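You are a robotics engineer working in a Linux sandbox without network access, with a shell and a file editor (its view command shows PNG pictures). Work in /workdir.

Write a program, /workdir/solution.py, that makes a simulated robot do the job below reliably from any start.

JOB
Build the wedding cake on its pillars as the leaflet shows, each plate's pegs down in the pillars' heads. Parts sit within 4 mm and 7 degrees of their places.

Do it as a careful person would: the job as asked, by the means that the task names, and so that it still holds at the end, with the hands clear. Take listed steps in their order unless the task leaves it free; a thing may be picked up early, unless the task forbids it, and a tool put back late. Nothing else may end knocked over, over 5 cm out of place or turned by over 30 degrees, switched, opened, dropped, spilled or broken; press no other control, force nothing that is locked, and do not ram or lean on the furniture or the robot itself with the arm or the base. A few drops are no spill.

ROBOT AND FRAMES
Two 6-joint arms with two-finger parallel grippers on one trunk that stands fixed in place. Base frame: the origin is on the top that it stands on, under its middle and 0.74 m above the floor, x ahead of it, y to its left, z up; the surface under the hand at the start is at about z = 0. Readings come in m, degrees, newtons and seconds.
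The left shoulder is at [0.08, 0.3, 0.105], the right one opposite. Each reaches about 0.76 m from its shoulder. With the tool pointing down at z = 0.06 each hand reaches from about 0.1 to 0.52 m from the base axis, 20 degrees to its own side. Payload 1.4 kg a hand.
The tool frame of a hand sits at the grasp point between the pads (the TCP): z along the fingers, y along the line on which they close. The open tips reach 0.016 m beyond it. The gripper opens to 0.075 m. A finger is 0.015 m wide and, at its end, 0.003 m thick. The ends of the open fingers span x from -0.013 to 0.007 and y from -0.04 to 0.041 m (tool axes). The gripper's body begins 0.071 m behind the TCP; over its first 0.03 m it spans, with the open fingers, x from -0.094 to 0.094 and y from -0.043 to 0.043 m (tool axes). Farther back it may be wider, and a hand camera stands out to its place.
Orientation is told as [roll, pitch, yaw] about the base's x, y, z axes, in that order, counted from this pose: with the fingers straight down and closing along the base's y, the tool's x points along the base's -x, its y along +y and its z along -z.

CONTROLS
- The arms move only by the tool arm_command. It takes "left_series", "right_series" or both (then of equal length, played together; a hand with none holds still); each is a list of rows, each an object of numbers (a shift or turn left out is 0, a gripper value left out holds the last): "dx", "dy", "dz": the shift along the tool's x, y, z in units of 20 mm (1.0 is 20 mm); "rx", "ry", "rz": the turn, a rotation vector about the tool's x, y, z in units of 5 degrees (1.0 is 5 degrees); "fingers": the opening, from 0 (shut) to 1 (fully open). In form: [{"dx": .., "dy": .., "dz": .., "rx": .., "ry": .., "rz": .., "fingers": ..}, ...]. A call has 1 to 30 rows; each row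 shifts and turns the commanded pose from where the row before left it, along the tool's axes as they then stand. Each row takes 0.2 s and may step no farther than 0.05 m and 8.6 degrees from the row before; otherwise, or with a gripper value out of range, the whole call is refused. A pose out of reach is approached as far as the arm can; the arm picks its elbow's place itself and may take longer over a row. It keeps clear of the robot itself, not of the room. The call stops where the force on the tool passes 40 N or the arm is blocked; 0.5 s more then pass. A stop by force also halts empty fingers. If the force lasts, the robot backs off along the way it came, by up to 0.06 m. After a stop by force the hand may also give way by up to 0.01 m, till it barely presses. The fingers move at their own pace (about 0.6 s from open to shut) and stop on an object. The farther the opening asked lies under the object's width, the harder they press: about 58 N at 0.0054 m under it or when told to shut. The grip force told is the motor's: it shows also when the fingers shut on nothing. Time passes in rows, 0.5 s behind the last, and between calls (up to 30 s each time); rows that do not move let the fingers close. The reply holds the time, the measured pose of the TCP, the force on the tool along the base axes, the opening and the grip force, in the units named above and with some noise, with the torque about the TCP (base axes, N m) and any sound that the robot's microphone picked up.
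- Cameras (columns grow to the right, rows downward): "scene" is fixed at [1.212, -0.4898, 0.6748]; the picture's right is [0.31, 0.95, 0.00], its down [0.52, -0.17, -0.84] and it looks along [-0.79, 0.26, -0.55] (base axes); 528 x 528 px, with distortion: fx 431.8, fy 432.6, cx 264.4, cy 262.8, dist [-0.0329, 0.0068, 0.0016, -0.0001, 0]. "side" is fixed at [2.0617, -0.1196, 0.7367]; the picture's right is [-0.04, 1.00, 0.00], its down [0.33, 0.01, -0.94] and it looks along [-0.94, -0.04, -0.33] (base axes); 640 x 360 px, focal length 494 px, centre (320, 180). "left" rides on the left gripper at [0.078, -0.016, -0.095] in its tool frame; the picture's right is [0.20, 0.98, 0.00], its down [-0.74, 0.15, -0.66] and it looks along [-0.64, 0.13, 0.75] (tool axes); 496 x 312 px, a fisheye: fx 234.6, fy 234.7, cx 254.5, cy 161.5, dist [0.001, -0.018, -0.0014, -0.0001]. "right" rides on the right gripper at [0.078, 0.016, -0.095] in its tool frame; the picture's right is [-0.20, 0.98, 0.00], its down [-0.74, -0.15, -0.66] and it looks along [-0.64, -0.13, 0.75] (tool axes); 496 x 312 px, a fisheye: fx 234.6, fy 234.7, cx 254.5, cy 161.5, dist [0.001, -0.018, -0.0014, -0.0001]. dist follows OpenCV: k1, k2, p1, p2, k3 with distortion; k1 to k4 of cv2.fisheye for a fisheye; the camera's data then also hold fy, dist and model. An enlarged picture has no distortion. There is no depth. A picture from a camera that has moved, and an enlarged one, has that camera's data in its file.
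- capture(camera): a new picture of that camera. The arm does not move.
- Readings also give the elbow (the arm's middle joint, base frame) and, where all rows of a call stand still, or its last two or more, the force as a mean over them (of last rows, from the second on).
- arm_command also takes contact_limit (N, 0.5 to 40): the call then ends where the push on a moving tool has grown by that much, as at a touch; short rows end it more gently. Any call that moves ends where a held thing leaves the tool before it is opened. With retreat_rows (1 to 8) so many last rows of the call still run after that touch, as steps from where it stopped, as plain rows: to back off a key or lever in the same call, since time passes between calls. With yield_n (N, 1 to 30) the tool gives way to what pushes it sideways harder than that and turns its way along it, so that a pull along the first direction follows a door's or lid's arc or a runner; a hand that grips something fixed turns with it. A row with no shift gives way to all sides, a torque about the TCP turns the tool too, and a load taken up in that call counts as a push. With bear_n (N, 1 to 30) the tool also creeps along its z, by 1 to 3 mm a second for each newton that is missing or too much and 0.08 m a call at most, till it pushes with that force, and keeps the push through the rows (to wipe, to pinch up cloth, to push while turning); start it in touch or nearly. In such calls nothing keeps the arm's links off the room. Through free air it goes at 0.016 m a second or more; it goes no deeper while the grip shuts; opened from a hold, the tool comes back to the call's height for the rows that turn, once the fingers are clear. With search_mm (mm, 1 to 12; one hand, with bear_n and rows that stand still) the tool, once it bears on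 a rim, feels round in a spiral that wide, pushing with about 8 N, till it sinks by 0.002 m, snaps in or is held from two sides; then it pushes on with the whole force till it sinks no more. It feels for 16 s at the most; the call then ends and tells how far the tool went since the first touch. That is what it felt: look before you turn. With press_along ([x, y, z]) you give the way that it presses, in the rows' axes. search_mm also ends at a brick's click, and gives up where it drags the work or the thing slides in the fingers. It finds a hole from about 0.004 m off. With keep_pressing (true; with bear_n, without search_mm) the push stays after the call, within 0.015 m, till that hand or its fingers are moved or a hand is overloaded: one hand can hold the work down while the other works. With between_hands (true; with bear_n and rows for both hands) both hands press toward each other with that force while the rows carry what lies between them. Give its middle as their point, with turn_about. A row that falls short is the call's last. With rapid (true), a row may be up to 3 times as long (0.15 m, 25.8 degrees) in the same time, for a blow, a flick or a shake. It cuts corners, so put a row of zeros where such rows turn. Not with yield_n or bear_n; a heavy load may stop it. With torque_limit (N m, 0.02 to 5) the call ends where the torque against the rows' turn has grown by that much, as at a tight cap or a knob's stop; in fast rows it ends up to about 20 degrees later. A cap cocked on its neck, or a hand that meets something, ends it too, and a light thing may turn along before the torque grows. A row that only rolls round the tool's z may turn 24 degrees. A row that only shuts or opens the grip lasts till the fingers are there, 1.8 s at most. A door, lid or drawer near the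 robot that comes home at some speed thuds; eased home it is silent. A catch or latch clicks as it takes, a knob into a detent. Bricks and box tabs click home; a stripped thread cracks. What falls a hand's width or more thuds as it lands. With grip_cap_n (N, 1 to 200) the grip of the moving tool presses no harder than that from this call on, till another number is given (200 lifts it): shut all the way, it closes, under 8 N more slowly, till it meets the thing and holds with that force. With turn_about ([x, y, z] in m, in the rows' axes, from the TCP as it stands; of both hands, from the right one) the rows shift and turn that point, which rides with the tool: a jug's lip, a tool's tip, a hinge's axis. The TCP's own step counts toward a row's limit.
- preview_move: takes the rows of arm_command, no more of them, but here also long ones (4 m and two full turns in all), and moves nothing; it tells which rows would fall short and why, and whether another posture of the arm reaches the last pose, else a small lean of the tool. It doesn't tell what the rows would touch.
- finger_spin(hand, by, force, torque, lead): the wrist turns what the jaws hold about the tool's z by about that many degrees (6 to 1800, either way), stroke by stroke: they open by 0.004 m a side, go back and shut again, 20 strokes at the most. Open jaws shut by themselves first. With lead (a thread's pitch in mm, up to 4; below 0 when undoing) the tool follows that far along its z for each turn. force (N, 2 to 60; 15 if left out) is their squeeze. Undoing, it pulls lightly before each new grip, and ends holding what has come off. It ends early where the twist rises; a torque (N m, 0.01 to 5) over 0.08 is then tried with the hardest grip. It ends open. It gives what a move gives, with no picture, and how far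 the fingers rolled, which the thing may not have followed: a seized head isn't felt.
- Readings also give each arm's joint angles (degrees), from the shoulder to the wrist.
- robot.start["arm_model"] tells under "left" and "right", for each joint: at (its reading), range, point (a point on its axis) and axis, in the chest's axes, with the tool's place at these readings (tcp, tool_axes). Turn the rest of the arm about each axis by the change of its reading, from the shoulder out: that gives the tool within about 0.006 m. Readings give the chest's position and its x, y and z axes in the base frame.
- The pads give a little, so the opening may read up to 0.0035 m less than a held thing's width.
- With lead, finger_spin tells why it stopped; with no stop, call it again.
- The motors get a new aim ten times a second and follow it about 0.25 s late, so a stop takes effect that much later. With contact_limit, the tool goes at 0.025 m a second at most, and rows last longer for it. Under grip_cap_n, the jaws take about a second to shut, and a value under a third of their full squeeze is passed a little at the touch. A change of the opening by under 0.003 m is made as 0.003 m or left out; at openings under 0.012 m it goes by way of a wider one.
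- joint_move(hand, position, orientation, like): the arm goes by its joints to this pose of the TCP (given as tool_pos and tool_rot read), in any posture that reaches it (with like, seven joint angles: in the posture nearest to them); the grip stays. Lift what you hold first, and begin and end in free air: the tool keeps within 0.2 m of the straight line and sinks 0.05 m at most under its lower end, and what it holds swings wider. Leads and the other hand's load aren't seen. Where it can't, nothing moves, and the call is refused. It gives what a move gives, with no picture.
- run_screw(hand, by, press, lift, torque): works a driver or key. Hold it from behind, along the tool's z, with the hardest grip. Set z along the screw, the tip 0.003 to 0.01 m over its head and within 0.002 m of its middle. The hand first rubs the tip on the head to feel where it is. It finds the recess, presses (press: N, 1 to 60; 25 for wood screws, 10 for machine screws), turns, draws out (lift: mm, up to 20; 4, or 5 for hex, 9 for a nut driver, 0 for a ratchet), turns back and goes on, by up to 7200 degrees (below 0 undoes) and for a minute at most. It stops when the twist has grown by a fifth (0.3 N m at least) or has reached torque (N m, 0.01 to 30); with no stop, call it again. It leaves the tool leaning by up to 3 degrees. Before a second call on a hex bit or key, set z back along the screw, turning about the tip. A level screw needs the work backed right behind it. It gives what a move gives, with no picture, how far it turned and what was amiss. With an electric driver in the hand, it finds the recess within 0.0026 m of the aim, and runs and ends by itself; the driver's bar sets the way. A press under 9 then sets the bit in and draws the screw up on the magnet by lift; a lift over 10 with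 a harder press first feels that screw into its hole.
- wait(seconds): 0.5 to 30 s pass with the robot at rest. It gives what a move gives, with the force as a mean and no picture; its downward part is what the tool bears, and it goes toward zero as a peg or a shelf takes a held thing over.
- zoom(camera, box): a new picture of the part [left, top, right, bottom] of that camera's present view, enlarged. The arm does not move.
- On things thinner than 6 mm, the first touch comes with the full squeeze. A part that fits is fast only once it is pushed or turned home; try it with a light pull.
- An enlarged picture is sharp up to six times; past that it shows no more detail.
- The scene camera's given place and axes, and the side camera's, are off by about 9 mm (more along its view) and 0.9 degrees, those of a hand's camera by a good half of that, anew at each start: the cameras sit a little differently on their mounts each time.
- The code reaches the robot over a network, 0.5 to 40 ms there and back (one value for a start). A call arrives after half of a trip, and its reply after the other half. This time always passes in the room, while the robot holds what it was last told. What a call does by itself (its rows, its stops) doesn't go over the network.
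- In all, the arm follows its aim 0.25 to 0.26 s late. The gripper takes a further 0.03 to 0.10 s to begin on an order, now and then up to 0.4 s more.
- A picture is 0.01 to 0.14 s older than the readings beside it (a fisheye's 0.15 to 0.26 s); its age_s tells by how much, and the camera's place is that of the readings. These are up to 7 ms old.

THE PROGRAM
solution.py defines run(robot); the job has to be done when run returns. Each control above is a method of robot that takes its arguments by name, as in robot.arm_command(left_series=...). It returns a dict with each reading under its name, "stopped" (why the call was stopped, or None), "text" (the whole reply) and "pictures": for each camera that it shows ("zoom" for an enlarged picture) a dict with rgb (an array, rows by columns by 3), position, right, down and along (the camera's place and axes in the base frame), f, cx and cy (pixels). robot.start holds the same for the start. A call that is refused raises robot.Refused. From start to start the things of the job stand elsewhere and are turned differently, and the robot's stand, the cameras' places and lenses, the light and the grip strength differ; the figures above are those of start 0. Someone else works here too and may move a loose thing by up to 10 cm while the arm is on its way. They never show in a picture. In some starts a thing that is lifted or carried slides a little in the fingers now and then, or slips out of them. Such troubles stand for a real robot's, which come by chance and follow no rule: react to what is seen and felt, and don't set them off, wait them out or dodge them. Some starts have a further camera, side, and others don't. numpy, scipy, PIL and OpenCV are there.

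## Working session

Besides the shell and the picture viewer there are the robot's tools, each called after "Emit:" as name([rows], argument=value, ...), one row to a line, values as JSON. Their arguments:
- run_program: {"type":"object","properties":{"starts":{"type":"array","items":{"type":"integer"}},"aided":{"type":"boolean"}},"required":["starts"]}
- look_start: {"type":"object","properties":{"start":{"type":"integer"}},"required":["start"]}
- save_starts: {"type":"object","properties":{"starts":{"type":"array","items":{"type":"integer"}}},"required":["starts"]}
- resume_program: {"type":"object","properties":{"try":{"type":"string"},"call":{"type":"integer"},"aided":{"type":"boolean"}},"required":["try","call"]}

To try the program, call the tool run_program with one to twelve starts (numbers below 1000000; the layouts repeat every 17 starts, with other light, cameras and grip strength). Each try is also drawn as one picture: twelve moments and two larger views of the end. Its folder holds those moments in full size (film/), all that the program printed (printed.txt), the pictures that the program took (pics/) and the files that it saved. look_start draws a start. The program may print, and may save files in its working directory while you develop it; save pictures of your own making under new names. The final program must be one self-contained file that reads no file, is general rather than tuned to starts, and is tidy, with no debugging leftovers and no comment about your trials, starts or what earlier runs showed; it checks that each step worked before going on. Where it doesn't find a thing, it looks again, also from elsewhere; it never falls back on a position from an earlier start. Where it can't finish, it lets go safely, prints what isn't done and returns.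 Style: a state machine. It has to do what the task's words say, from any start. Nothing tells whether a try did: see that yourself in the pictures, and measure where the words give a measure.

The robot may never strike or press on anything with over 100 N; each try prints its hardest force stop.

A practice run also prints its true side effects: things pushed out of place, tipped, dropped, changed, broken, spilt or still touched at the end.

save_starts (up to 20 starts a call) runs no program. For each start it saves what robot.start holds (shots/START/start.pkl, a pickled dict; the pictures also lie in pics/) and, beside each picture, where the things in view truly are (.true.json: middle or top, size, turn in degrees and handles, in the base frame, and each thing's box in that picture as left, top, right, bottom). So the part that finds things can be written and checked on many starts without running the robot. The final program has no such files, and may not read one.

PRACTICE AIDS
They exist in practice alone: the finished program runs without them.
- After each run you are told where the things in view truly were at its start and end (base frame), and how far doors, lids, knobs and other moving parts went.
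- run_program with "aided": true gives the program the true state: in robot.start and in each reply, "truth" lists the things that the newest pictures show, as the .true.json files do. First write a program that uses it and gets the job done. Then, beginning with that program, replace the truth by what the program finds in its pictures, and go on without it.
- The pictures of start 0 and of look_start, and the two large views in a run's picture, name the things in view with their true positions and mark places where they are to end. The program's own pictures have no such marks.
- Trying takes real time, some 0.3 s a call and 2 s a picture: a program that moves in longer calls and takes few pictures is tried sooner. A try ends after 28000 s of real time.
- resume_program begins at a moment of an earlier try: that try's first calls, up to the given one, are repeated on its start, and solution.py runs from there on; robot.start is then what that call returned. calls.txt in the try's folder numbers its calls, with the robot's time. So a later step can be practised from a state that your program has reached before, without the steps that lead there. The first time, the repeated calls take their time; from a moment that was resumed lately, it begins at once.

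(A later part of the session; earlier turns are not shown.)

```bash
cd /workdir && cat src/c_shapes.py src/c_things.py src/d_vision.py
```

```text
# ---------------------------------------------------------------- edges of shapes

ANY = np.zeros(3)                    # the colour change across an edge, going outwards
LIGHTER = np.ones(3) / 3
WARMER = np.array([1.0, 0.0, -1.0])
REDDER = np.array([1.0, -1.0, 0.0])
BLUER = np.array([0.0, 0.0, 1.0])

Edges = namedtuple("Edges", "points tangents normals colours")


class Sketch:
    """Collects samples of the edges that a shape shows to an eye, in the shape's own frame."""

    def __init__(self, eye):
        self.eye, self.rows = eye, [np.zeros((0, 4, 3))]

    def add(self, points, tangents, normals, colour, keep=True):
        row = np.stack(np.broadcast_arrays(points, tangents, normals, colour), 1)
        self.rows.append(row[np.broadcast_to(keep, len(row))])

    def facing(self, points, normals):
        return (unit(self.eye - points) * normals).sum(-1)

    def line(self, start, end, normal, count, colour=ANY):
        share = (np.arange(count)[:, None] + 0.5) / count
        self.add(start + share * (end - start), unit(end - start), normal, colour)

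    def circle(self, centre, radius, count, colour, on_wall=False):
        """A colour border on a level face, or one that runs round an upright wall."""
        out = radial(np.arange(count) * 2 * np.pi / count)
        points = centre + radius * out
        face, across = (out, Z) if on_wall else (Z, out)
        self.add(points, np.cross(Z, out), across, colour, self.facing(points, face) > 0.12)

    def rim(self, centre, radius, fillet, side, count, colour=ANY):
        """The silhouette of a cylinder's rounded upper (side 1) or lower (side -1) rim."""
        out = radial(np.arange(count) * 2 * np.pi / count)
        core = centre + (radius - fillet) * out - side * fillet * Z
        ahead, up = ((self.eye - core) * out).sum(1), side * (self.eye - core)[:, 2]
        slope = np.arctan2(up, ahead) - np.sign(up) * np.arccos(np.minimum(fillet / np.hypot(ahead, up), 1))
        normals = out * np.cos(slope)[:, None] + side * Z * np.sin(slope)[:, None]
        self.add(core + fillet * normals, np.cross(Z, out), normals, colour, (slope >= 0) & (slope <= np.pi / 2))

    def flanks(self, foot, height, radius, count, colour=ANY, foot_radius=None):
        """The two silhouette lines of an upright cylinder, or of a cone with another radius at its foot."""
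        away, foot_radius = self.eye - foot, radius if foot_radius is None else foot_radius
        share = (foot_radius + (radius - foot_radius) * away[2] / height) / norm(away[:2])
        if abs(share) < 0.9:
            for side in (-1, 1):
                out = radial(np.arctan2(away[1], away[0]) + side * np.arccos(share))
                self.line(foot + foot_radius * out, foot + radius * out + height * Z, out, count, colour)

    def wire(self, path, radius, colour=ANY):
        """Both silhouettes of a round wire."""
        points, tangents = (path[1:] + path[:-1]) / 2, unit(np.diff(path, axis=0))
        across = np.cross(tangents, unit(self.eye - points))
        for normals in (unit(across), -unit(across)):
            self.add(points + radius * normals, tangents, normals, colour, norm(across) > 0.4)

    def box(self, solid, spacing, colour):
        """The silhouette of a box."""
        axes, middle = solid.pose[:3, :3].T * solid.half[:, None], origin(solid.pose)
        for i, a, b in itertools.product(range(3), (-1, 1), (-1, 1)):
            along, one, other = axes[i], a * axes[i - 1], b * axes[i - 2]
            at = middle + one + other
            if self.facing(at, one) * self.facing(at, other) < 0:
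                self.line(at - along, at + along, unit(one) + unit(other), int(2 * norm(along) / spacing), colour)

    def edges(self, solids=()):
        rows = np.concatenate(self.rows)
        for solid in solids:
            rows = rows[~solid.hides(rows[:, 0], self.eye)]
        return Edges(*rows.swapaxes(0, 1))


def joined(*edges):
    return Edges(*map(np.concatenate, zip(*edges)))


def finger_edges(opening):
    """The outline of the fingers' ends as the hand's camera sees it, in the tool's frame."""
    def shape(eye):
        sketch = Sketch(eye)
        for side in (-1, 1):
            strokes = [((7, 3.2, 14), (7, 6.7, -6), Y, 16), ((7, 8.7, -14), (7, 17.5, -35), Y, 16),
                       ((6.9, 1, 16), (6.9, 2, 16), Z, 3)]
            if opening / 2 - side * eye[1] > 8 * MM:
                strokes += [((4, 0.15, 16), (-4, 0.15, 16), -Y, 6), ((-7.4, 0.15, 13), (-25.5, 0.15, -10), -Y, 16)]
            for start, end, normal, count in strokes:
                ends = (np.array([start, end]) * MM + opening / 2 * Y) * [1, side, 1]
                sketch.line(*ends, normal * [1, side, 1], count, LIGHTER)
        return sketch.edges()
    return shape


# ---------------------------------------------------------------- the kinds of things

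SOCKET_BORE, SOCKET_RING = 5.6 * MM, 8.7 * MM
PEG_LENGTH = 22 * MM
THIRDS = radial(np.radians([90, 210, 330]))


class Tier:
    """A cake on its plate. The origin is below the middle, on the level that the tier stands on."""

    symmetry, depth = 120 * DEG, 11 * MM

    def __init__(self, name, radius, height, ribbon, plate, under, deck, sockets, pegs):
        self.name, self.radius, self.height, self.ribbon = name, radius, height, ribbon
        self.plate, self.under, self.deck, self.sockets, self.pegs = plate, under, deck, sockets, pegs
        self.body = [post(radius, deck, height), post(plate, under, deck)]
        self.feet = [post(5 * MM, 0, under, peg) for peg in pegs]
        self.middle, self.reach = height / 2 * Z, plate + 15 * MM

    def outline(self, eye):
        """The edges that look the same however the tier is turned."""
        sketch = Sketch(eye)
        count = int(1500 * self.radius) + 40
        sketch.circle(self.ribbon * Z, self.radius + 0.3 * MM, count, WARMER, on_wall=True)
        sketch.rim(self.height * Z, self.radius, 5 * MM, 1, count)
        sketch.flanks((self.ribbon + 2 * MM) * Z, self.height - self.ribbon - 7 * MM, self.radius, 8)
        sketch.rim(self.deck * Z, self.plate, 1 * MM, 1, count)
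        sketch.rim(self.under * Z, self.plate, 1 * MM, -1, count)
        return sketch.edges([post(self.radius - 2 * MM, self.deck, self.height - 2 * MM),
                             post(self.radius + 4 * MM, self.deck, self.deck + 5 * MM)])

    def marks(self, eye):
        """The edges that tell how the tier is turned: its sockets from above, its pegs from the side."""
        sketch = Sketch(eye)
        for socket in self.sockets:
            sketch.circle(socket, SOCKET_BORE, 20, LIGHTER)
            sketch.circle(socket, SOCKET_RING, 20, BLUER)
        for peg in self.pegs:
            sketch.flanks(peg + 5 * MM * Z, self.under - 5.5 * MM, 5 * MM, 5)
            sketch.rim(peg, 5 * MM, 4.9 * MM, -1, 48)
        return sketch.edges([self.body[1]])

    def edges(self, eye):
        return joined(self.outline(eye), self.marks(eye))


Hold = namedtuple("Hold", "height depth width force")      # depth: how far before the TCP the part's axis is


class Part:
    """A small part on a peg. The origin is where it rests on a socket's rim."""

    symmetry, depth = None, PEG_LENGTH
    feet = [post(5.2 * MM, -PEG_LENGTH, 0)]

    def __init__(self, name, height, body, core, hold):
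        self.name, self.height, self.body, self.core, self.hold = name, height, body, core, hold
        self.middle, self.reach = (height - PEG_LENGTH) / 2 * Z, height / 2 + 22 * MM

    def edges(self, eye):
        sketch = Sketch(eye)
        sketch.flanks(-15.9 * MM * Z, 15 * MM, 5.15 * MM, 10)
        sketch.flanks(-21.5 * MM * Z, 5.6 * MM, 5.15 * MM, 5, foot_radius=2.1 * MM)
        self.draw(sketch)
        return sketch.edges(self.core)


class Pillar(Part):
    def __init__(self, name, height):
        core = [post(8.5 * MM, 0, height - 4 * MM), post(11 * MM, 0.5 * MM, 4 * MM),
                post(11 * MM, height - 8 * MM, height - 4.5 * MM)]
        body = [post(9.5 * MM, 0, height), post(12 * MM, 0, 5 * MM), post(12 * MM, height - 7 * MM, height)]
        super().__init__(name, height, body, core, Hold(height - 8 * MM, 0, 24 * MM, 20))

    def draw(self, sketch):
        top = self.height
        sketch.flanks(8 * MM * Z, top - 19 * MM, 9.1 * MM, 16, foot_radius=9.5 * MM)
        for low, high in ((2.1 * MM, 4.1 * MM), (top - 6.5 * MM, top - 4.25 * MM)):
            sketch.circle(low * Z, 12 * MM, 32, WARMER, on_wall=True)
            sketch.circle(high * Z, 12 * MM, 32, -WARMER, on_wall=True)
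        sketch.rim(top * Z, 12 * MM, 0.3 * MM, 1, 40)
        sketch.rim(0 * Z, 12 * MM, 0.3 * MM, -1, 40)
        if sketch.eye[2] - top > 0.55 * norm(sketch.eye[:2]):
            sketch.circle((top - 2.5 * MM) * Z, 5.8 * MM, 24, LIGHTER)


class Posy(Part):
    def __init__(self):
        super().__init__("rose posy", 39 * MM, [post(11 * MM, 0, 18 * MM), post(22 * MM, 18 * MM, 39 * MM)],
                         [post(10 * MM, 0.5 * MM, 12 * MM), post(19 * MM, 19 * MM, 30 * MM)],
                         Hold(31 * MM, 0, 44 * MM, 10))

    def draw(self, sketch):
        sketch.flanks(1 * MM * Z, 9 * MM, 11 * MM, 8)
        sketch.rim(0 * Z, 11 * MM, 0.4 * MM, -1, 48)


class Heart(Part):
    symmetry = 180 * DEG

    def __init__(self):
        wire = slab(np.array([-25, -2.5, 24]) * MM, np.array([25, 2.5, 55]) * MM)
        super().__init__("heart topper", 55 * MM, [post(11 * MM, 0, 12 * MM), wire],
                         [post(10 * MM, 0.5 * MM, 11 * MM)], Hold(13 * MM, 9 * MM, 22 * MM, 20))

    def draw(self, sketch):
        sketch.flanks(1 * MM * Z, 9 * MM, 11 * MM, 8)
        sketch.rim(0 * Z, 11 * MM, 0.3 * MM, -1, 48)
        sketch.rim(12 * MM * Z, 11 * MM, 1.5 * MM, 1, 48)
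        t = np.linspace(0.35, np.pi - 0.55, 19)
        height = 34.8 + 1.39 * (13 * np.cos(t) - 5 * np.cos(2 * t) - 2 * np.cos(3 * t) - np.cos(4 * t))
        for side in (-1, 1):
            sketch.wire(np.c_[side * 22.6 * np.sin(t) ** 3, 0 * t, height] * MM, 2.4 * MM)


class Block:
    """A wooden block with holes that the parts stand in."""

    symmetry, height, feet = 360 * DEG, 31 * MM, []

    def __init__(self, name, length, width, parts):
        self.name = name
        self.parts = [(kind, np.array([x * MM, y * MM, self.height])) for kind, x, y in parts]
        self.body = [slab([-length / 2, -width / 2, 0], [length / 2, width / 2, self.height])]
        self.middle, self.reach = 35 * MM * Z, np.hypot(length, width) / 2 + 15 * MM

    def edges(self, eye):
        sketch = Sketch(eye)
        sketch.box(self.body[0], 3 * MM, -WARMER)
        return sketch.edges()

    outline = edges


class Leaflet:
    """A board that leans back from its lower edge."""

    name, symmetry, feet = "leaflet", 360 * DEG, []
    middle, reach = np.array([0, -0.02, 0.133]), 0.28
    body = [slab([-0.21, 0, -0.002], [0.21, 0.301, 0]).moved(frame([0, -0.0965, 0.003]) @ turn(X, 60 * DEG))]

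    def edges(self, eye):
        sketch = Sketch(eye)
        if sketch.facing(self.middle, self.body[0].pose[:3, 2]) > 0.4:
            sketch.box(self.body[0], 8 * MM, -LIGHTER)
        return sketch.edges()

    outline = edges


BOTTOM = Tier("bottom tier", 100 * MM, 72 * MM, 28.4 * MM, 122 * MM, 0.0, 10 * MM,
              np.r_[55 * THIRDS + 72 * Z, [72 * Z]] * MM, np.zeros((0, 3)))
MIDDLE = Tier("middle tier", 68 * MM, 67 * MM, 33.4 * MM, 86 * MM, 11 * MM, 17 * MM,
              (34 * THIRDS + 67 * Z) * MM, 55 * MM * THIRDS)
TOP = Tier("top tier", 40 * MM, 62 * MM, 33.6 * MM, 58 * MM, 11 * MM, 17 * MM,
           np.array([62 * MM * Z]), 34 * MM * THIRDS)
TALL, SHORT, POSY, HEART = Pillar("tall pillar", 56 * MM), Pillar("short pillar", 40 * MM), Posy(), Heart()
PILLAR_BLOCK = Block("pillar block", 160 * MM, 100 * MM,
                     [(kind, x, y) for kind, y in ((TALL, 30), (SHORT, -30)) for x in (-60, 0, 60)])
TRIMMINGS_BLOCK = Block("trimmings block", 140 * MM, 50 * MM, [(POSY, -45, 0), (HEART, 45, 0)])
LEAFLET = Leaflet()


# ---------------------------------------------------------------- finding shapes in pictures

class View:
    """An enlarged picture, its camera's pose, and the solids that may stand before a thing in it."""

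    def __init__(self, picture, pose):
        self.image = picture["rgb"].astype(np.float32)
        self.focal = picture["f"]
        self.centre = np.array([picture["cx"], picture["cy"]]) - 0.5
        self.pose = pose
        self.arms, self.solids = [], []

    def local(self, points):
        return (points - origin(self.pose)) @ self.pose[:3, :3]

    def project(self, points):
        local = self.local(points)
        return self.centre + self.focal * local[..., :2] / np.maximum(local[..., 2:], 1 * MM)

    def pixel_size(self, point):
        return norm(self.local(point)) / self.focal

    def inside(self, pixels):
        return ((pixels > 3) & (pixels < np.array(self.image.shape[1::-1]) - 4)).all(-1)

    def trace(self, edges, pose):
        """Where the edge samples fall in the picture, and their unit normals there."""
        pixels, along, across = (self.project(apply(pose, edges.points + 1e-4 * step))
                                 for step in (0, edges.tangents, edges.normals))
        normals = unit((along - pixels)[..., ::-1] * [1, -1])
        return pixels, normals * np.sign((normals * (across - pixels)).sum(-1, keepdims=True))

    def visible(self, shape, pose):
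        """The shape's edge samples that lie in the picture with nothing in front of them."""
        edges = shape(origin(inv(pose) @ self.pose))
        points = apply(pose, edges.points)
        keep = self.inside(self.project(points)) & (self.local(points)[:, 2] > 20 * MM)
        for solid in self.solids:
            keep &= ~solid.hides(points, origin(self.pose))
        return Edges(*(part[keep] for part in edges))

    def slopes(self, sigma):
        smooth = cv2.GaussianBlur(self.image, (0, 0), sigma)
        return [cv2.Sobel(smooth, -1, *order) * (sigma / 8) for order in ((1, 0), (0, 1))]

    def nearest_edges(self, pixels, normals, colours, reach):
        """Searches along each normal; gives the offset of the best edge and its contrast."""
        steps = np.arange(-reach - 3, reach + 3.01, 0.5)
        lines = pixels[:, None] + steps[:, None] * normals[:, None]
        aside = (normals[:, ::-1] * [1, -1])[:, None]
        profile = sum(cv2.remap(self.image, (lines + k * aside).astype(np.float32), None, cv2.INTER_LINEAR,
                                borderMode=cv2.BORDER_REPLICATE) for k in (-1, 0, 1)) / 3
        slope = contrast(2 * gaussian_filter1d(profile, 1.6, axis=1, order=1), colours[:, None])[:, 5:-5]
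        left, mid, right, steps = slope[:, :-2], slope[:, 1:-1], slope[:, 2:], steps[6:-6]
        merit = np.where((mid >= left) & (mid > right), mid * np.exp(-0.8 * (steps / reach) ** 2), -1)
        best = np.arange(len(merit)), merit.argmax(1)
        bend = np.minimum(left[best] - 2 * mid[best] + right[best], -1e-6)
        return steps[best[1]] + np.clip(0.25 * (left[best] - right[best]) / bend, -0.5, 0.5), merit[best]


def contrast(gradient, colours):
    return np.where(colours.any(-1), (gradient * colours).sum(-1), norm(gradient) / 1.7)


def sweep(view, slopes, edges, pose, shifts):
    """Scores the edges at the pose and at each of these shifts of it."""
    if len(edges.points) < 10:
        return np.full(len(shifts), -1.0)
    edges = Edges(*(part[::len(part) // 150 + 1] for part in edges))
    normals = view.trace(edges, pose)[1].astype(np.float32)
    pixels = view.project(apply(pose, edges.points) + shifts[:, None]).astype(np.float32)
    gx, gy = (cv2.remap(slope, pixels, None, cv2.INTER_LINEAR) for slope in slopes)
    nx, ny = normals[:, :1], normals[:, 1:]
    value = contrast(gx * nx + gy * ny, edges.colours.astype(np.float32)) - norm(gx * ny - gy * nx) / 1.7
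    return np.tanh(value / 6).mean(1)


def search(view, edges_at, poses, shifts, step, count=1):
    """The best of the poses, each tried with each shift; those given lie well apart."""
    slopes = view.slopes(max(0.7 * step / view.pixel_size(origin(poses).mean(0)), 0.8))
    scores = np.concatenate([sweep(view, slopes, edges_at(pose), pose, shifts) for pose in poses])
    places = (origin(poses)[:, None] + shifts).reshape(-1, 3)
    best = []
    for _ in range(count):
        i = scores.argmax()
        best.append(frame(places[i], poses[i // len(shifts), :3, :3]))
        scores[norm(places - places[i]) < 3 * step] = -1
    return best


def lattice(span, step, *directions):
    """Shifts of up to `span` along the directions."""
    return grid(*[np.arange(-span, span + step / 2, step)] * len(directions)).T @ np.array(directions)


Fit = namedtuple("Fit", "pose information support count")


def fit(views, shape, pose, spread, reaches=(16, 10, 6, 4, 3, 2)):
    """Draws the shape onto the edges in the views. `spread` tells how far each of the six freedoms of
    its frame may stray; `support` is the share of its edges in view that were found."""
    prior, stiffness = pose, np.diag(np.asarray(spread, float) ** -2)
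    for reach in reaches:
        slopes, offsets, count = [np.zeros((0, 6))], [np.zeros(0)], 0
        for view in views:
            edges = view.visible(shape, pose)
            points = edges.points
            count += len(points)
            if len(points):
                pixels, normals = view.trace(edges, pose)
                offset, strength = view.nearest_edges(pixels, normals, edges.colours, reach)
                local = view.local(apply(pose, points))
                push = np.c_[normals, -(normals * local[:, :2]).sum(1) / local[:, 2]] * view.focal / local[:, 2:]
                push = push @ (inv(pose) @ view.pose)[:3, :3].T
                slopes.append(np.c_[np.cross(points, push), push][strength > 2])
                offsets.append(offset[strength > 2])
        slope, offset, step = np.concatenate(slopes), np.concatenate(offsets), np.zeros(6)
        strayed = untwist(inv(prior) @ pose)
        for scale in np.geomspace(reach / 2, reach / 5, 5):
            weight = 1 / (1 + ((offset - slope @ step) / scale) ** 2) / (reach / 2) ** 2
            information = slope.T @ (weight[:, None] * slope)
            step = np.linalg.solve(information + stiffness, slope.T @ (weight * offset) - stiffness @ strayed)
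        pose = pose @ twist(step)
    return Fit(pose, information, (np.abs(offset - slope @ step) < 0.8).sum() / max(count, 1), count)
```

```bash
cd /workdir && cat src/e_arm.py src/f_eyes.py src/g_world.py
```

```text
# ---------------------------------------------------------------- calibration

Sighting = namedtuple("Sighting", "joints camera seen target of_fingers weight")


def weight_of(found, floor):
    """Turns a fit's misfit into standard deviations; `floor` is the least error of its position."""
    covariance = inv(found.information + np.eye(6)) + np.diag([0.1 * DEG] * 3 + [floor] * 3) ** 2
    return np.linalg.cholesky(inv(covariance)).T


class Calibration:
    """The errors of an arm's readings: of its camera's mount, its foot, and its joints' zeros and sag."""

    MOUNT, FOOT, OFFSET, SAG = (slice(6 * i, 6 * i + 6) for i in range(4))
    SPREAD = np.r_[[0.008] * 3, [0.004] * 3, [0.015] * 6, [0.04] * 6, 1e-6, 0.001, 0.001, 0.005, 0.007, 1e-6]

    def __init__(self, kinematics):
        self.kinematics = kinematics
        self.errors = np.zeros(24)
        self.sightings = []

    @property
    def base(self):
        return frame(self.kinematics.foot) @ twist(self.errors[self.FOOT]) @ frame(-self.kinematics.foot)

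    def bend(self, q):
        return self.errors[self.OFFSET] + self.errors[self.SAG] * self.kinematics.gravity(q)

    def tool(self, q):
        """The true poses of the tool at these joint readings."""
        return self.base @ self.kinematics.forward(q + self.bend(q))

    def joints(self, pose):
        """The joint readings at which the tool truly has these poses; NaN where it is out of reach."""
        q = self.kinematics.inverse(inv(self.base) @ pose)
        known = np.nan_to_num(q)
        return q - self.bend(known - self.bend(known))

    def spheres(self, q):
        centres, radii = self.kinematics.spheres(q + self.bend(q))
        return apply(self.base, centres), radii

    def camera(self, stated, q):
        return self.tool(q) @ inv(self.kinematics.forward(q)) @ stated @ twist(self.errors[self.MOUNT])

    def add(self, view, found, target=None):
        """Notes how a thing with a known pose, or else the hand's own fingers, appeared in a view."""
        fingers = target is None
        self.sightings.append(Sighting(view.joints, view.stated, inv(view.pose) @ found.pose,
                                       np.eye(4) if fingers else target, fingers,
                                       weight_of(found, 0.1 * MM if fingers else 0.5 * MM)))
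        noted = Sighting(*map(np.array, zip(*self.sightings)))

        def misfits(errors):
            self.errors = errors
            targets = np.where(noted.of_fingers[:, None, None], self.tool(noted.joints), noted.target)
            misses = untwist(inv(self.camera(noted.camera, noted.joints) @ noted.seen) @ targets)
            return np.r_[(noted.weight @ misses[..., None]).ravel(), errors / self.SPREAD]

        self.errors = least_squares(misfits, self.errors, loss="soft_l1", f_scale=2, ftol=1e-4, x_scale=self.SPREAD).x


# ---------------------------------------------------------------- moving an arm

class Link:
    """Calls the robot and keeps its latest readings."""

    def __init__(self, robot):
        self.robot, self.reply = robot, robot.start

    def call(self, control, **arguments):
        try:
            self.reply = getattr(self.robot, control)(**arguments)
        except self.robot.Refused as refusal:
            raise Trouble(f"{control} was refused: {refusal}") from None
        return self.reply


class Arm:
    """Moves one arm. The poses given to it are true ones; it keeps track of the commanded pose."""

    def __init__(self, link, side):
        start = link.robot.start
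        self.link, self.side = link, side
        self.kinematics = Kinematics(start["arm_model"][side], np.array(start["chest position"]))
        self.calibration = Calibration(self.kinematics)
        self.command = self.reading
        self.mount = inv(self.reading) @ stated_pose(start["pictures"][side])

    @property
    def reading(self):
        angles = Rotation.from_euler("xyz", self.link.reply[self.side + "_tool_rot"], degrees=True)
        return frame(self.link.reply[self.side + "_tool_pos"], angles.as_matrix()) @ turn(Y, np.pi)

    @property
    def joints(self):
        return self.kinematics.inverse(self.reading)

    @property
    def pose(self):
        return self.calibration.tool(self.joints)

    @property
    def opening(self):
        return self.link.reply[self.side + "_grip_width"]

    def hand_solids(self):
        pose = self.pose
        return [solid.moved(pose) for solid in finger_solids(self.opening) + [RAIL]]

    def solids(self):
        return self.hand_solids() + [Balls(*self.calibration.spheres(self.joints))]

    def slack(self, poses):
        return self.kinematics.slack(self.calibration.joints(poses))

    def reading_for(self, pose):
        if self.slack(pose) < -3 * DEG:
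            raise Trouble(f"a pose is out of the {self.side} arm's reach")
        return self.kinematics.forward(self.calibration.joints(pose))

    def play(self, commands, opening=None, **options):
        """Runs through commanded poses, one row each."""
        for first in range(0, len(commands), 30):
            rows = []
            for pose in commands[first:first + 30]:
                step = untwist(inv(self.command) @ pose)
                values = np.r_[step[:3] / (5 * DEG), step[3:] / (20 * MM)]
                rows.append(dict(zip(("rx", "ry", "rz", "dx", "dy", "dz"), map(float, values))))
                self.command = pose
            if opening is not None:
                rows[0]["fingers"] = float(min(opening / FULL_OPENING, 1))
            reply = self.link.call("arm_command", **{self.side + "_series": rows}, **options)
            if reply["stopped"] or "out of reach" in reply["text"]:
                self.command = self.reading
                raise Trouble(f"the {self.side} arm stopped: {reply['stopped'] or 'out of reach'}")

    def rest(self, rows=1, opening=None, **options):
        self.play([self.command] * rows, opening, **options)

    def line(self, command, pace, **options):
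        """Goes straight to a commanded pose, by at most `pace` metres a row."""
        step = untwist(inv(self.command) @ command)
        count = rows_for(step[None], pace)
        self.play([self.command @ twist(step * (i + 1) / count) for i in range(count)], **options)

    def swing(self, stops, pace, **options):
        """Goes through sets of joint angles, with all joints turning evenly between them."""
        commands = []
        for start, end in zip([self.kinematics.inverse(self.command), *stops], stops):
            path = self.kinematics.forward(np.linspace(start, end, 41))
            count = rows_for(untwist(inv(path[:-1]) @ path[1:]), pace)
            commands += list(self.kinematics.forward(np.linspace(start, end, count + 1)[1:]))
        self.play(commands, **options)

    def shift(self, pose, pace=10 * MM, **options):
        """Goes straight to a pose, keeping the command's lead over the joints' friction."""
        self.line(self.command @ inv(self.reading) @ self.reading_for(pose), pace, **options)

    def settle(self, pose, tries=4, tolerance=0.6 * MM):
        """Trims the command until the tool rests at the pose."""
        wanted = self.reading_for(pose)
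        for _ in range(tries):
            miss = untwist(inv(self.reading) @ wanted)
            if norm(miss[3:]) < tolerance and norm(miss[:3]) < 0.7 * DEG:
                break
            self.line(self.command @ twist(miss * np.repeat([0.7, 0.9], 3)), 10 * MM)


def rows_for(steps, pace):
    most = max(norm(steps[:, 3:]).max() / pace, norm(steps[:, :3]).max() / min(5 * pace, 7 * DEG))
    return int(len(steps) * most) + 1


# ---------------------------------------------------------------- taking pictures

def stated_pose(picture):
    axes = Rotation.from_matrix(np.array([picture["right"], picture["down"], picture["along"]]).T)
    return frame(picture["position"], axes.as_matrix())


class Eyes:
    """Takes enlarged pictures with a hand's camera or, where no arm is given, with the scene camera."""

    def __init__(self, link, arms):
        self.link, self.arms = link, arms
        self.lenses = link.robot.start["pictures"]
        self.scene = stated_pose(self.lenses["scene"])

    def pose(self, arm):
        return arm.calibration.camera(arm.reading @ arm.mount, arm.joints) if arm else self.scene

    def box(self, lens, middle, radius):
        """The part of a camera's whole picture that shows a ball, given in the camera's frame."""
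        sideways = np.linalg.svd(middle[None])[2][1:]
        rays = middle + radius * radial(np.arange(12) * np.pi / 6)[:, :2] @ sideways
        angles = np.arctan2(norm(rays[:, :2]), rays[:, 2])
        spans = angles if lens.get("model") == "fisheye" else np.tan(np.minimum(angles, 1.4))
        pixels = [lens["cx"], lens["cy"]] + lens["f"] * unit(rays[:, :2]) * spans[:, None]
        size = np.array(lens["rgb"].shape[1::-1])
        low = np.clip(pixels.min(0), 0, size - 24)
        return [int(v) for v in (*low, *np.clip(pixels.max(0), low + 24, size))]

    def look(self, arm, centre, radius):
        camera = arm.side if arm else "scene"
        box = self.box(self.lenses[camera], origin(inv(self.pose(arm)) @ frame(centre)), radius)
        picture = self.link.call("zoom", camera=camera, box=box)["pictures"]["zoom"]
        stated = stated_pose(picture)
        if arm:
            view = View(picture, arm.calibration.camera(stated, arm.joints))
            view.stated, view.joints = stated, arm.joints
        else:
            view = View(picture, self.scene @ inv(stated_pose(self.lenses["scene"])) @ stated)
        for other in self.arms:
            view.arms += [solid.grown(0.7 * MM) for solid in other.hand_solids()] if other is arm else other.solids()
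        view.solids = view.arms
        return view


# ---------------------------------------------------------------- what is where

class Thing:
    """A thing of the job. It stands on the table or goes along with its carrier, a thing or an arm."""

    def __init__(self, kind, carrier=None, local=None):
        self.kind, self.carrier, self.local = kind, carrier, local

    @property
    def pose(self):
        return self.local if self.carrier is None else self.carrier.pose @ self.local

    @property
    def middle(self):
        return origin(self.pose @ frame(self.kind.middle))

    @property
    def root(self):
        return self.carrier.root if isinstance(self.carrier, Thing) else self

    def put(self, pose, carrier=None):
        self.carrier, self.local = carrier, pose if carrier is None else inv(carrier.pose) @ pose

    def solids(self):
        pose = self.pose
        return [solid.moved(pose) for solid in self.kind.body]


def lying(view, pose):
    """The pose moved along the line of sight until it is on the table."""
    eye, at = origin(view.pose), origin(pose)
    return standing(eye + (at - eye) * eye[2] / (eye[2] - at[2]), yaw_of(pose))


FIRM = [0.005, 0.005, 0.1, 0.01, 0.01, 0.002]       # how far a fit may stray for a thing that stands
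LOOSE = [0.05, 0.05, 0.1, 0.02, 0.02, 0.02]         # ... and where its level is in doubt


def sure(found):
    return found.support > 0.45 and found.count > 12


class World:
    """Keeps the poses of all things and finds them in pictures."""

    TABLE = slab([-2, -2, -1], [2, 2, 0])
    MAST = post(50 * MM, 0, 1)
    AREA = [[x, y, 0] for x in np.arange(0.1, 0.8, 0.2) for y in np.arange(-0.7, 0.3, 0.2)]

    def __init__(self, eyes):
        self.eyes = eyes
        self.tiers = [Thing(kind) for kind in (BOTTOM, MIDDLE, TOP)]
        blocks = [Thing(kind) for kind in (PILLAR_BLOCK, TRIMMINGS_BLOCK)]
        self.parts = [Thing(kind, block, frame(at)) for block in blocks for kind, at in block.kind.parts]
        self.things = self.tiers + blocks + [Thing(LEAFLET)] + self.parts

    def known(self):
        return [thing for thing in self.things if thing.root.local is not None]

    def group(self, thing):
        """The thing and all that stands on it."""
        return [thing] + [member for other in self.things if other.carrier is thing for member in self.group(other)]

    def solids(self, without=()):
        return [solid for thing in self.known() if thing not in without for solid in thing.solids()]

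    def shape(self, thing):
        """The edges of a thing with all that stands on it."""
        def members(member, local):
            above = [members(other, local @ other.local) for other in self.things if other.carrier is member]
            return sum(above, [(member.kind, local)])

        group = members(thing, np.eye(4))

        def shape(eye):
            sketch = Sketch(eye)
            for kind, local in group:
                edges = kind.edges(origin(inv(local) @ frame(eye)))
                points, keep = apply(local, edges.points), True
                for other, place in group:
                    for solid in other.body if place is not local else ():
                        keep &= ~solid.grown(-1 * MM).moved(place).hides(points, eye)
                sketch.add(points, *(np.array(edges[1:3]) @ local[:3, :3].T), edges.colours, keep)
            return sketch.edges()
        return shape

    def view(self, thing, arm, centre, radius):
        """A picture in which all other things may hide this one."""
        view = self.eyes.look(arm, centre, radius)
        view.solids = view.arms + [solid.grown(-1 * MM) for solid in self.solids(self.group(thing))]
        return view

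    def measure(self, thing, arm, span, spread, pose=None, turns=(0,)):
        """Looks for the thing within `span` of where it should be; gives the view and the fit."""
        pose = thing.pose if pose is None else pose
        view = self.view(thing, arm, origin(pose @ frame(thing.kind.middle)), thing.kind.reach + span)
        shape, step = self.shape(thing), max(span / 10, 1 * MM)
        starts = search(view, lambda at: view.visible(shape, at), pose @ turn(Z, np.array(turns)),
                        lattice(span, step, X, Y), step)
        return view, fit([view], shape, starts[0], spread)

    def find(self, thing, arm=None):
        """Searches all the table for a thing; gives the view and the fit of the best match."""
        kind, step = thing.kind, min(thing.kind.reach / 10, 20 * MM)
        view = self.view(thing, arm, np.array([0.4, -0.2, 0.05]), 0.4 + kind.reach)
        yaws = [0] if isinstance(kind, Tier) else np.arange(0, kind.symmetry, 15 * DEG)
        poses = np.array([standing(at, yaw) for at in self.AREA for yaw in yaws])
        places = search(view, lambda at: kind.outline(origin(inv(at) @ view.pose)), poses,
                        lattice(0.1, step, X, Y), step, count=4)
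        turns = np.arange(0, kind.symmetry, 4 * DEG) if isinstance(kind, Tier) else np.radians(
            [half + by for half in (0, 180) for by in range(-12, 13, 3)])
        results = []
        for place in places:
            results.append(self.measure(thing, arm, 2 * step, LOOSE, place, turns))
            if results[-1][1].support > 0.7:
                break
        return max(results, key=lambda result: result[1].support * min(result[1].count, 60))

    def measure_held(self, thing, arm):
        """Looks for a thing in the arm's fingers, where it may have slid or swung."""
        view, shape, tool = self.view(thing, arm, thing.middle, thing.kind.reach + 10 * MM), self.shape(thing), arm.pose
        found = fit([view], shape, thing.pose, LOOSE)
        if found.support < 0.6:
            poses = tool @ turn(Y, np.arange(-24, 25, 4) * DEG) @ inv(tool) @ thing.pose
            start = search(view, lambda at: view.visible(shape, at), poses,
                           lattice(15 * MM, 1.5 * MM, tool[:3, 0], tool[:3, 2]), 1.5 * MM)[0]
            found = max(found, fit([view], shape, start, LOOSE), key=lambda each: each.support)
        return view, found

    def level_scene_camera(self, sightings):
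        """Corrects the scene camera's pose so that the tiers seen by it stand flat on the table."""
        stated = self.eyes.scene
        seen = inv(stated) @ np.array([found.pose for found in sightings])
        weights = np.array([weight_of(found, 0.5 * MM) for found in sightings])

        def misfits(values):
            x, y, yaw = values[6:].reshape(3, -1)
            misses = untwist(inv(stated @ twist(values[:6]) @ seen) @ standing(np.c_[x, y, 0 * x], yaw))
            return np.r_[(weights @ misses[..., None]).ravel(), values[:6] / np.repeat([0.015, 0.012], 3)]

        start = np.r_[np.zeros(6), origin(stated @ seen)[:, :2].T.ravel(), yaw_of(stated @ seen)]
        self.eyes.scene = stated @ twist(least_squares(misfits, start, loss="soft_l1", x_scale=0.01).x[:6])
        return self.eyes.scene @ seen
```

```bash
cd /workdir && cat src/h_pilot.py src/i_plans.py
```

```text
# ---------------------------------------------------------------- finding room for an arm

class Pilot:
    """Rates an arm's poses by the room round them, and finds clear ways between them."""

    PARKED = np.radians([0, -20, 70, 65, 90, 0])
    EFFORT = np.array([2, 2, 1.5, 1, 0.7, 0.4])
    LOOSE_THINGS = slab([-2, -2, -1], [2, 2, 0.09])

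    def __init__(self, world, arm, other):
        self.world, self.arm, self.other = world, arm, other

    def load(self):
        return [thing for thing in self.world.things if thing.carrier is self.arm]

    def obstacles(self, without=()):
        return [World.MAST] + self.other.solids() + self.world.solids([*without, *self.load()])

    def gaps(self, q, solids, opening):
        """The room round the arm, the fingers and their load at each set of joint angles."""
        points = [finger_points(opening)] + [solid.moved(thing.local).rims() for thing in self.load()
                                             for solid in thing.kind.body + thing.kind.feet]
        points = apply(self.arm.calibration.tool(q), np.concatenate(points))
        return np.minimum(clearance(*self.arm.calibration.spheres(q), solids), clearance(points, 0, solids))

    def rate(self, paths, opening, work=(), without=(), room=20 * MM):
        """The cost of each row of tool poses; the fingers may come close to the things in `work`."""
        q = self.arm.calibration.joints(paths)
        slack = self.arm.kinematics.slack(q).min(-1)
        costs, ok = np.full(slack.shape, np.inf), slack > 3 * DEG
        if ok.any():
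            q, slack = q[ok], slack[ok]
            body = clearance(*self.arm.calibration.spheres(q), [World.TABLE] + self.obstacles(without))
            fingers = clearance(apply(paths[ok], finger_points(opening)), 0, self.obstacles([*work, *without]))
            gap = np.minimum(body, 2 * fingers).min(-1)
            wrist = norm(q[:, 0, 4:] - [np.pi / 2, 0])
            cost = np.maximum(room / np.maximum(gap, 1e-4), 1) + np.maximum(15 * DEG / slack, 1) / 2 + 0.3 * wrist
            costs[ok] = np.where(gap > 3 * MM, cost, np.inf)
        return costs

    def waypoints(self, start, goal):
        """Sets of joint angles above the direct way; a load keeps the tilt it would have on that way."""
        level = any(isinstance(thing.kind, Tier) for thing in self.load())
        share, rise, out, nod = grid(np.linspace(0, 1, 4), (0, 0.05, 0.1, 0.17), (-0.07, 0, 0.07),
                                     (0,) if level else (0, 25 * DEG))
        q = start + share[:, None] * (goal - start)
        poses = self.arm.calibration.tool(q)
        nods = rot(-nod[:, None] * radial(q[:, 0] + np.pi / 2))
        q = self.arm.calibration.joints(frame(origin(poses) + rise[:, None] * Z + out[:, None] * radial(q[:, 0]),
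                                              nods @ poses[:, :3, :3]))
        return q[self.arm.kinematics.slack(q) > 3 * DEG]

    def route(self, goal, opening):
        """The shortest way to the joint angles, with as much room as can be had."""
        solids, start = [World.TABLE] + self.obstacles(), self.arm.joints
        nodes = np.r_[[start, goal], self.waypoints(start, goal)]
        gaps = self.gaps(nodes, solids, opening)
        for room in (60 * MM, 30 * MM, 12 * MM):
            lengths = cdist(nodes * self.EFFORT, nodes * self.EFFORT) + 0.1
            lengths[:, 2:][:, gaps[2:] < room] = np.inf
            needed, clear = np.minimum(gaps, room) - 4 * MM, set()
            for _ in range(120):
                before, way = dijkstra(lengths, indices=0, return_predecessors=True)[1], [1]
                if before[1] < 0:
                    break
                while way[0]:
                    way.insert(0, before[way[0]])
                for a, b in set(zip(way, way[1:])) - clear:
                    share = np.linspace(0, 1, 8 + int(8 * lengths[a, b]))
                    along = self.gaps(nodes[a] + share[:, None] * (nodes[b] - nodes[a]), solids, opening)
                    if (along < needed[a] + share ** 2 * (3 - 2 * share) * (needed[b] - needed[a])).any():
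                        lengths[a, b] = np.inf
                        break
                    clear.add((a, b))
                else:
                    return list(nodes[way[1:]])
        raise Trouble(f"there is no clear way for the {self.arm.side} arm")

    def go(self, pose, opening=None):
        self.travel(self.arm.kinematics.inverse(self.arm.reading_for(pose)), opening)

    def travel(self, goal, opening=None):
        stops = self.route(goal, max(self.arm.opening, opening or 0))
        self.arm.swing(stops, 20 * MM if self.load() else 35 * MM, opening=opening)

    def park(self):
        if np.abs(self.arm.joints - self.PARKED).max() > 5 * DEG:
            self.travel(self.PARKED)

    def lookouts(self, centre, count):
        """Postures, as unlike each other as can be, from which the hand's camera sees a point."""
        ahead = centre - self.arm.kinematics.foot
        aside, tilt, roll, bearing, distance = grid(range(-50, 51, 20), (15, 35, 55, 75), range(-80, 81, 40),
                                                    (-30, 0, 30), (0.21, 0.27))
        turned = pointing(np.arctan2(ahead[1], ahead[0]) + aside * DEG, tilt * DEG, roll * DEG)
        sight = unit(np.c_[np.tan(bearing * DEG), 0 * bearing - 0.3, 0 * bearing + 1]) * distance[:, None]
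        poses = frame(centre - origin(turned @ self.arm.mount @ frame(sight))) @ turned
        q = self.arm.calibration.joints(poses)
        q = q[(self.arm.kinematics.slack(q) > 8 * DEG) & (origin(poses @ self.arm.mount)[:, 2] - centre[2] > distance / 2)]
        q = q[self.gaps(q, [self.LOOSE_THINGS] + self.obstacles(), FULL_OPENING) > 50 * MM] if len(q) else q
        if not len(q):
            raise Trouble(f"the {self.arm.side} hand's camera cannot get a view")
        chosen = [q[norm(q - np.median(q, 0)).argmin()]]
        while len(chosen) < count:
            chosen.append(q[cdist(q * self.EFFORT, chosen * self.EFFORT).min(1).argmax()])
        tour = [chosen.pop(0)]
        while chosen:
            tour.append(chosen.pop(norm((chosen - tour[-1]) * self.EFFORT).argmin()))
        return tour


# ---------------------------------------------------------------- choosing grips

Step = namedtuple("Step", "kind carrier seat")      # seat: the place in the carrier's frame
Pick = namedtuple("Pick", "cost pilot thing grip")  # grip: the tool's pose in the thing's frame

SPARE_OPENING = 14 * MM     # how much wider than a small part the fingers open
RIM_OPENING = 24 * MM       # the opening round a plate that is held level
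FINGER_TIP = FINGER[0, 0]


def seats(step, thing):
    """The poses that a thing may end in, in its carrier's frame, and what speaks against each."""
    if isinstance(step.kind, Tier):
        turns = np.arange(3) * step.kind.symmetry
        return frame(step.seat) @ turn(Z, turns), 0.5 * (turns > 0)
    turns = np.arange(0, 360, 10) * DEG
    askew = np.abs(wrap(turns, step.kind.symmetry)) if step.kind.symmetry else 0 * turns
    return frame(step.seat) @ turn(Z, turns), 2 * np.minimum(askew, 0.3)


def best_seat(pilot, step, thing, grip):
    """The cost and the pose of the seat that a thing is best set into with this grip."""
    places, penalties = seats(step, thing)
    tools = step.carrier.pose @ places @ grip
    paths = raised(tools[:, None], np.array([0, 0.5, 1]) * (step.kind.depth + 40 * MM))
    if isinstance(step.kind, Tier):
        costs = pilot.rate(np.concatenate([paths, tools[:, None] @ frame([-50 * MM * Z])], 1), RIM_OPENING,
                           without=[thing])
    else:
        costs = pilot.rate(paths, step.kind.hold.width + SPARE_OPENING, [step.carrier], [thing])
    costs += penalties
    return costs.min(), places[costs.argmin()]


def plan_pick(pilots, step, things):
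    """Chooses the arm, the part and the grip for a step with a small part."""
    hold, picks = step.kind.hold, []
    headings = np.arange(0, 360, 10) * DEG
    if step.kind.symmetry:
        headings = headings[np.abs(wrap(headings, step.kind.symmetry)) < 25 * DEG]
    for pilot, tilt in itertools.product(pilots, np.arange(20, 61, 10) * DEG):
        grips = frame(hold.height * Z) @ pointing(headings, tilt) @ frame(-hold.depth * Z)
        costs = np.array([pilot.rate(raised((thing.pose @ grips)[:, None], np.array([0, 0.035, 0.07])),
                                     hold.width + SPARE_OPENING, [thing.carrier], [thing]) for thing in things])
        which, heading = np.unravel_index(costs.argmin(), costs.shape)
        cost = costs.min() + best_seat(pilot, step, things[which], grips[heading])[0] + 0.5 * abs(tilt - 35 * DEG)
        picks.append(Pick(cost, pilot, things[which], grips[heading]))
    return cheapest(picks, f"no grip on the {step.kind.name} can be reached")


def cheapest(options, complaint):
    best = min(options, key=lambda option: option[0])
    if not np.isfinite(best[0]):
        raise Trouble(complaint)
    return best


def pinch_opening(slope):
    return 8 * MM + 15 * MM * np.sin(slope)


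def pinch_grip(tier, slope, roll, skew):
    """The tool's pose with one fingertip under the plate of a tier on the table and one at the cake."""
    turned, opening = pointing(0, np.pi / 2 - slope, roll), pinch_opening(slope)
    up = np.sign(turned[2, 1])
    corners = apply(turned, np.array([[x, up * opening / 2, FINGER_TIP] for x in (FINGER[0, 1], FINGER_EDGE)]))
    position = -(tier.radius - 1 * MM) * radial(skew) - corners[(corners @ radial(skew)).argmax()]
    position[2] = 1.5 * MM - origin(turned @ frame([0, -up * (opening / 2 + FINGER[0, 2]), FINGER_TIP]))[2]
    return frame(position) @ turned


def lifting(tools, ahead, rise, shares):
    """Poses on which a pinched tier is lifted while the hand comes level."""
    heading, slope = unit(tools[..., :3, 2] * [1, 1, 0]), np.arcsin(-tools[..., 2:3, 2])
    way = [frame(origin(tools) + share * rise * Z + share ** 2 * ahead * heading,
                 rot(np.cross(heading, Z) * slope * share) @ tools[..., :3, :3]) for share in shares]
    return np.stack(way, -3)


def backed(tools, by):
    """The poses drawn back level along the fingers' heading."""
    return frame(-by * unit(tools[..., :3, 2] * [1, 1, 0])) @ tools


def plan_pinch(pilot, thing):
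    """Chooses how to pinch a tier on the table, as flat as there is room for, and how to lift it."""
    options = []
    for slope in np.arange(25, 46, 5) * DEG:
        for roll, skew in itertools.product((-90 * DEG, 90 * DEG), np.radians([-25, 0, 25])):
            tools = standing(origin(thing.pose), np.arange(-120, 121, 4) * DEG) @ pinch_grip(thing.kind, slope, roll, skew)
            before = backed(tools, 22 * MM)
            costs = pilot.rate(np.stack([tools, before, raised(before, 0.04), raised(before, 0.09)], 1),
                               pinch_opening(slope), [thing], room=12 * MM)
            costs += 8 * (slope - 25 * DEG) + 0.5 * abs(skew)
            options += [(costs[i], tools[i]) for i in costs.argsort()[:2] if np.isfinite(costs[i])]
    plans = [(np.inf,)]
    for cost, tool in sorted(options, key=lambda option: option[0])[:12]:
        ahead, rise = grid((0, 0.04, 0.08, 0.12), (0.13, 0.17, 0.21, 0.25))
        paths = lifting(tool, ahead[:, None], rise[:, None], np.linspace(0.2, 1, 5))
        costs = pilot.rate(paths, 6 * MM, without=[thing], room=12 * MM) + 8 * ahead + 6 * rise
        plans.append((cost + costs.min(), inv(thing.pose) @ tool, ahead[costs.argmin()], rise[costs.argmin()]))
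    return cheapest(plans, f"the {thing.kind.name}'s plate cannot be reached")[1:]


def level_grip(tier, heading, roll):
    """The tool's pose with the plate of a tier between its level fingers."""
    centre = frame((tier.under + tier.deck) / 2 * Z)
    return centre @ pointing(heading, np.pi / 2, roll) @ frame(-(tier.radius + 4 * MM + FINGER_TIP) * Z)


def plan_handover(giver, taker, step, thing):
    """Chooses where the held tier is handed over, and the taker's grip, which suits its seat."""
    given, near = inv(thing.local), (origin(thing.pose) + origin(step.carrier.pose)) / 2
    x, y, z, yaw = grid(np.arange(0.4, 0.66, 0.05), np.arange(-0.3, 0.11, 0.05), (0.17, 0.22, 0.27, 0.32),
                        np.arange(0, 360, 15) * DEG)
    places = standing(np.c_[x, y, z], yaw)
    room = clearance(apply(places, thing.kind.body[1].rims()), 0, giver.world.solids([thing]))
    costs = giver.rate(np.stack([places @ given, places @ given @ frame(-50 * MM * Z)], 1), RIM_OPENING, room=40 * MM)
    costs += 4 * norm(origin(places) - near) + np.where(room > 45 * MM, 0, np.inf)
    kept = costs.argsort()[:300]
    places, costs, plans = places[kept], costs[kept], [(np.inf,)]
    for heading, roll in itertools.product(np.arange(0, 360, 10) * DEG, (-90 * DEG, 90 * DEG)):
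        grip = level_grip(thing.kind, heading, roll)
        if unit(origin(grip)[:2]) @ unit(origin(given)[:2]) < np.cos(100 * DEG):
            seating = best_seat(taker, step, thing, grip)[0]
            if np.isfinite(seating):
                paths = np.stack([places @ grip, places @ grip @ frame(-50 * MM * Z)], 1)
                total = costs + seating + taker.rate(paths, RIM_OPENING, without=[thing], room=40 * MM)
                plans.append((total.min(), places[total.argmin()], grip))
    return cheapest(plans, f"there is no place to hand the {thing.kind.name} over")[1:]
```

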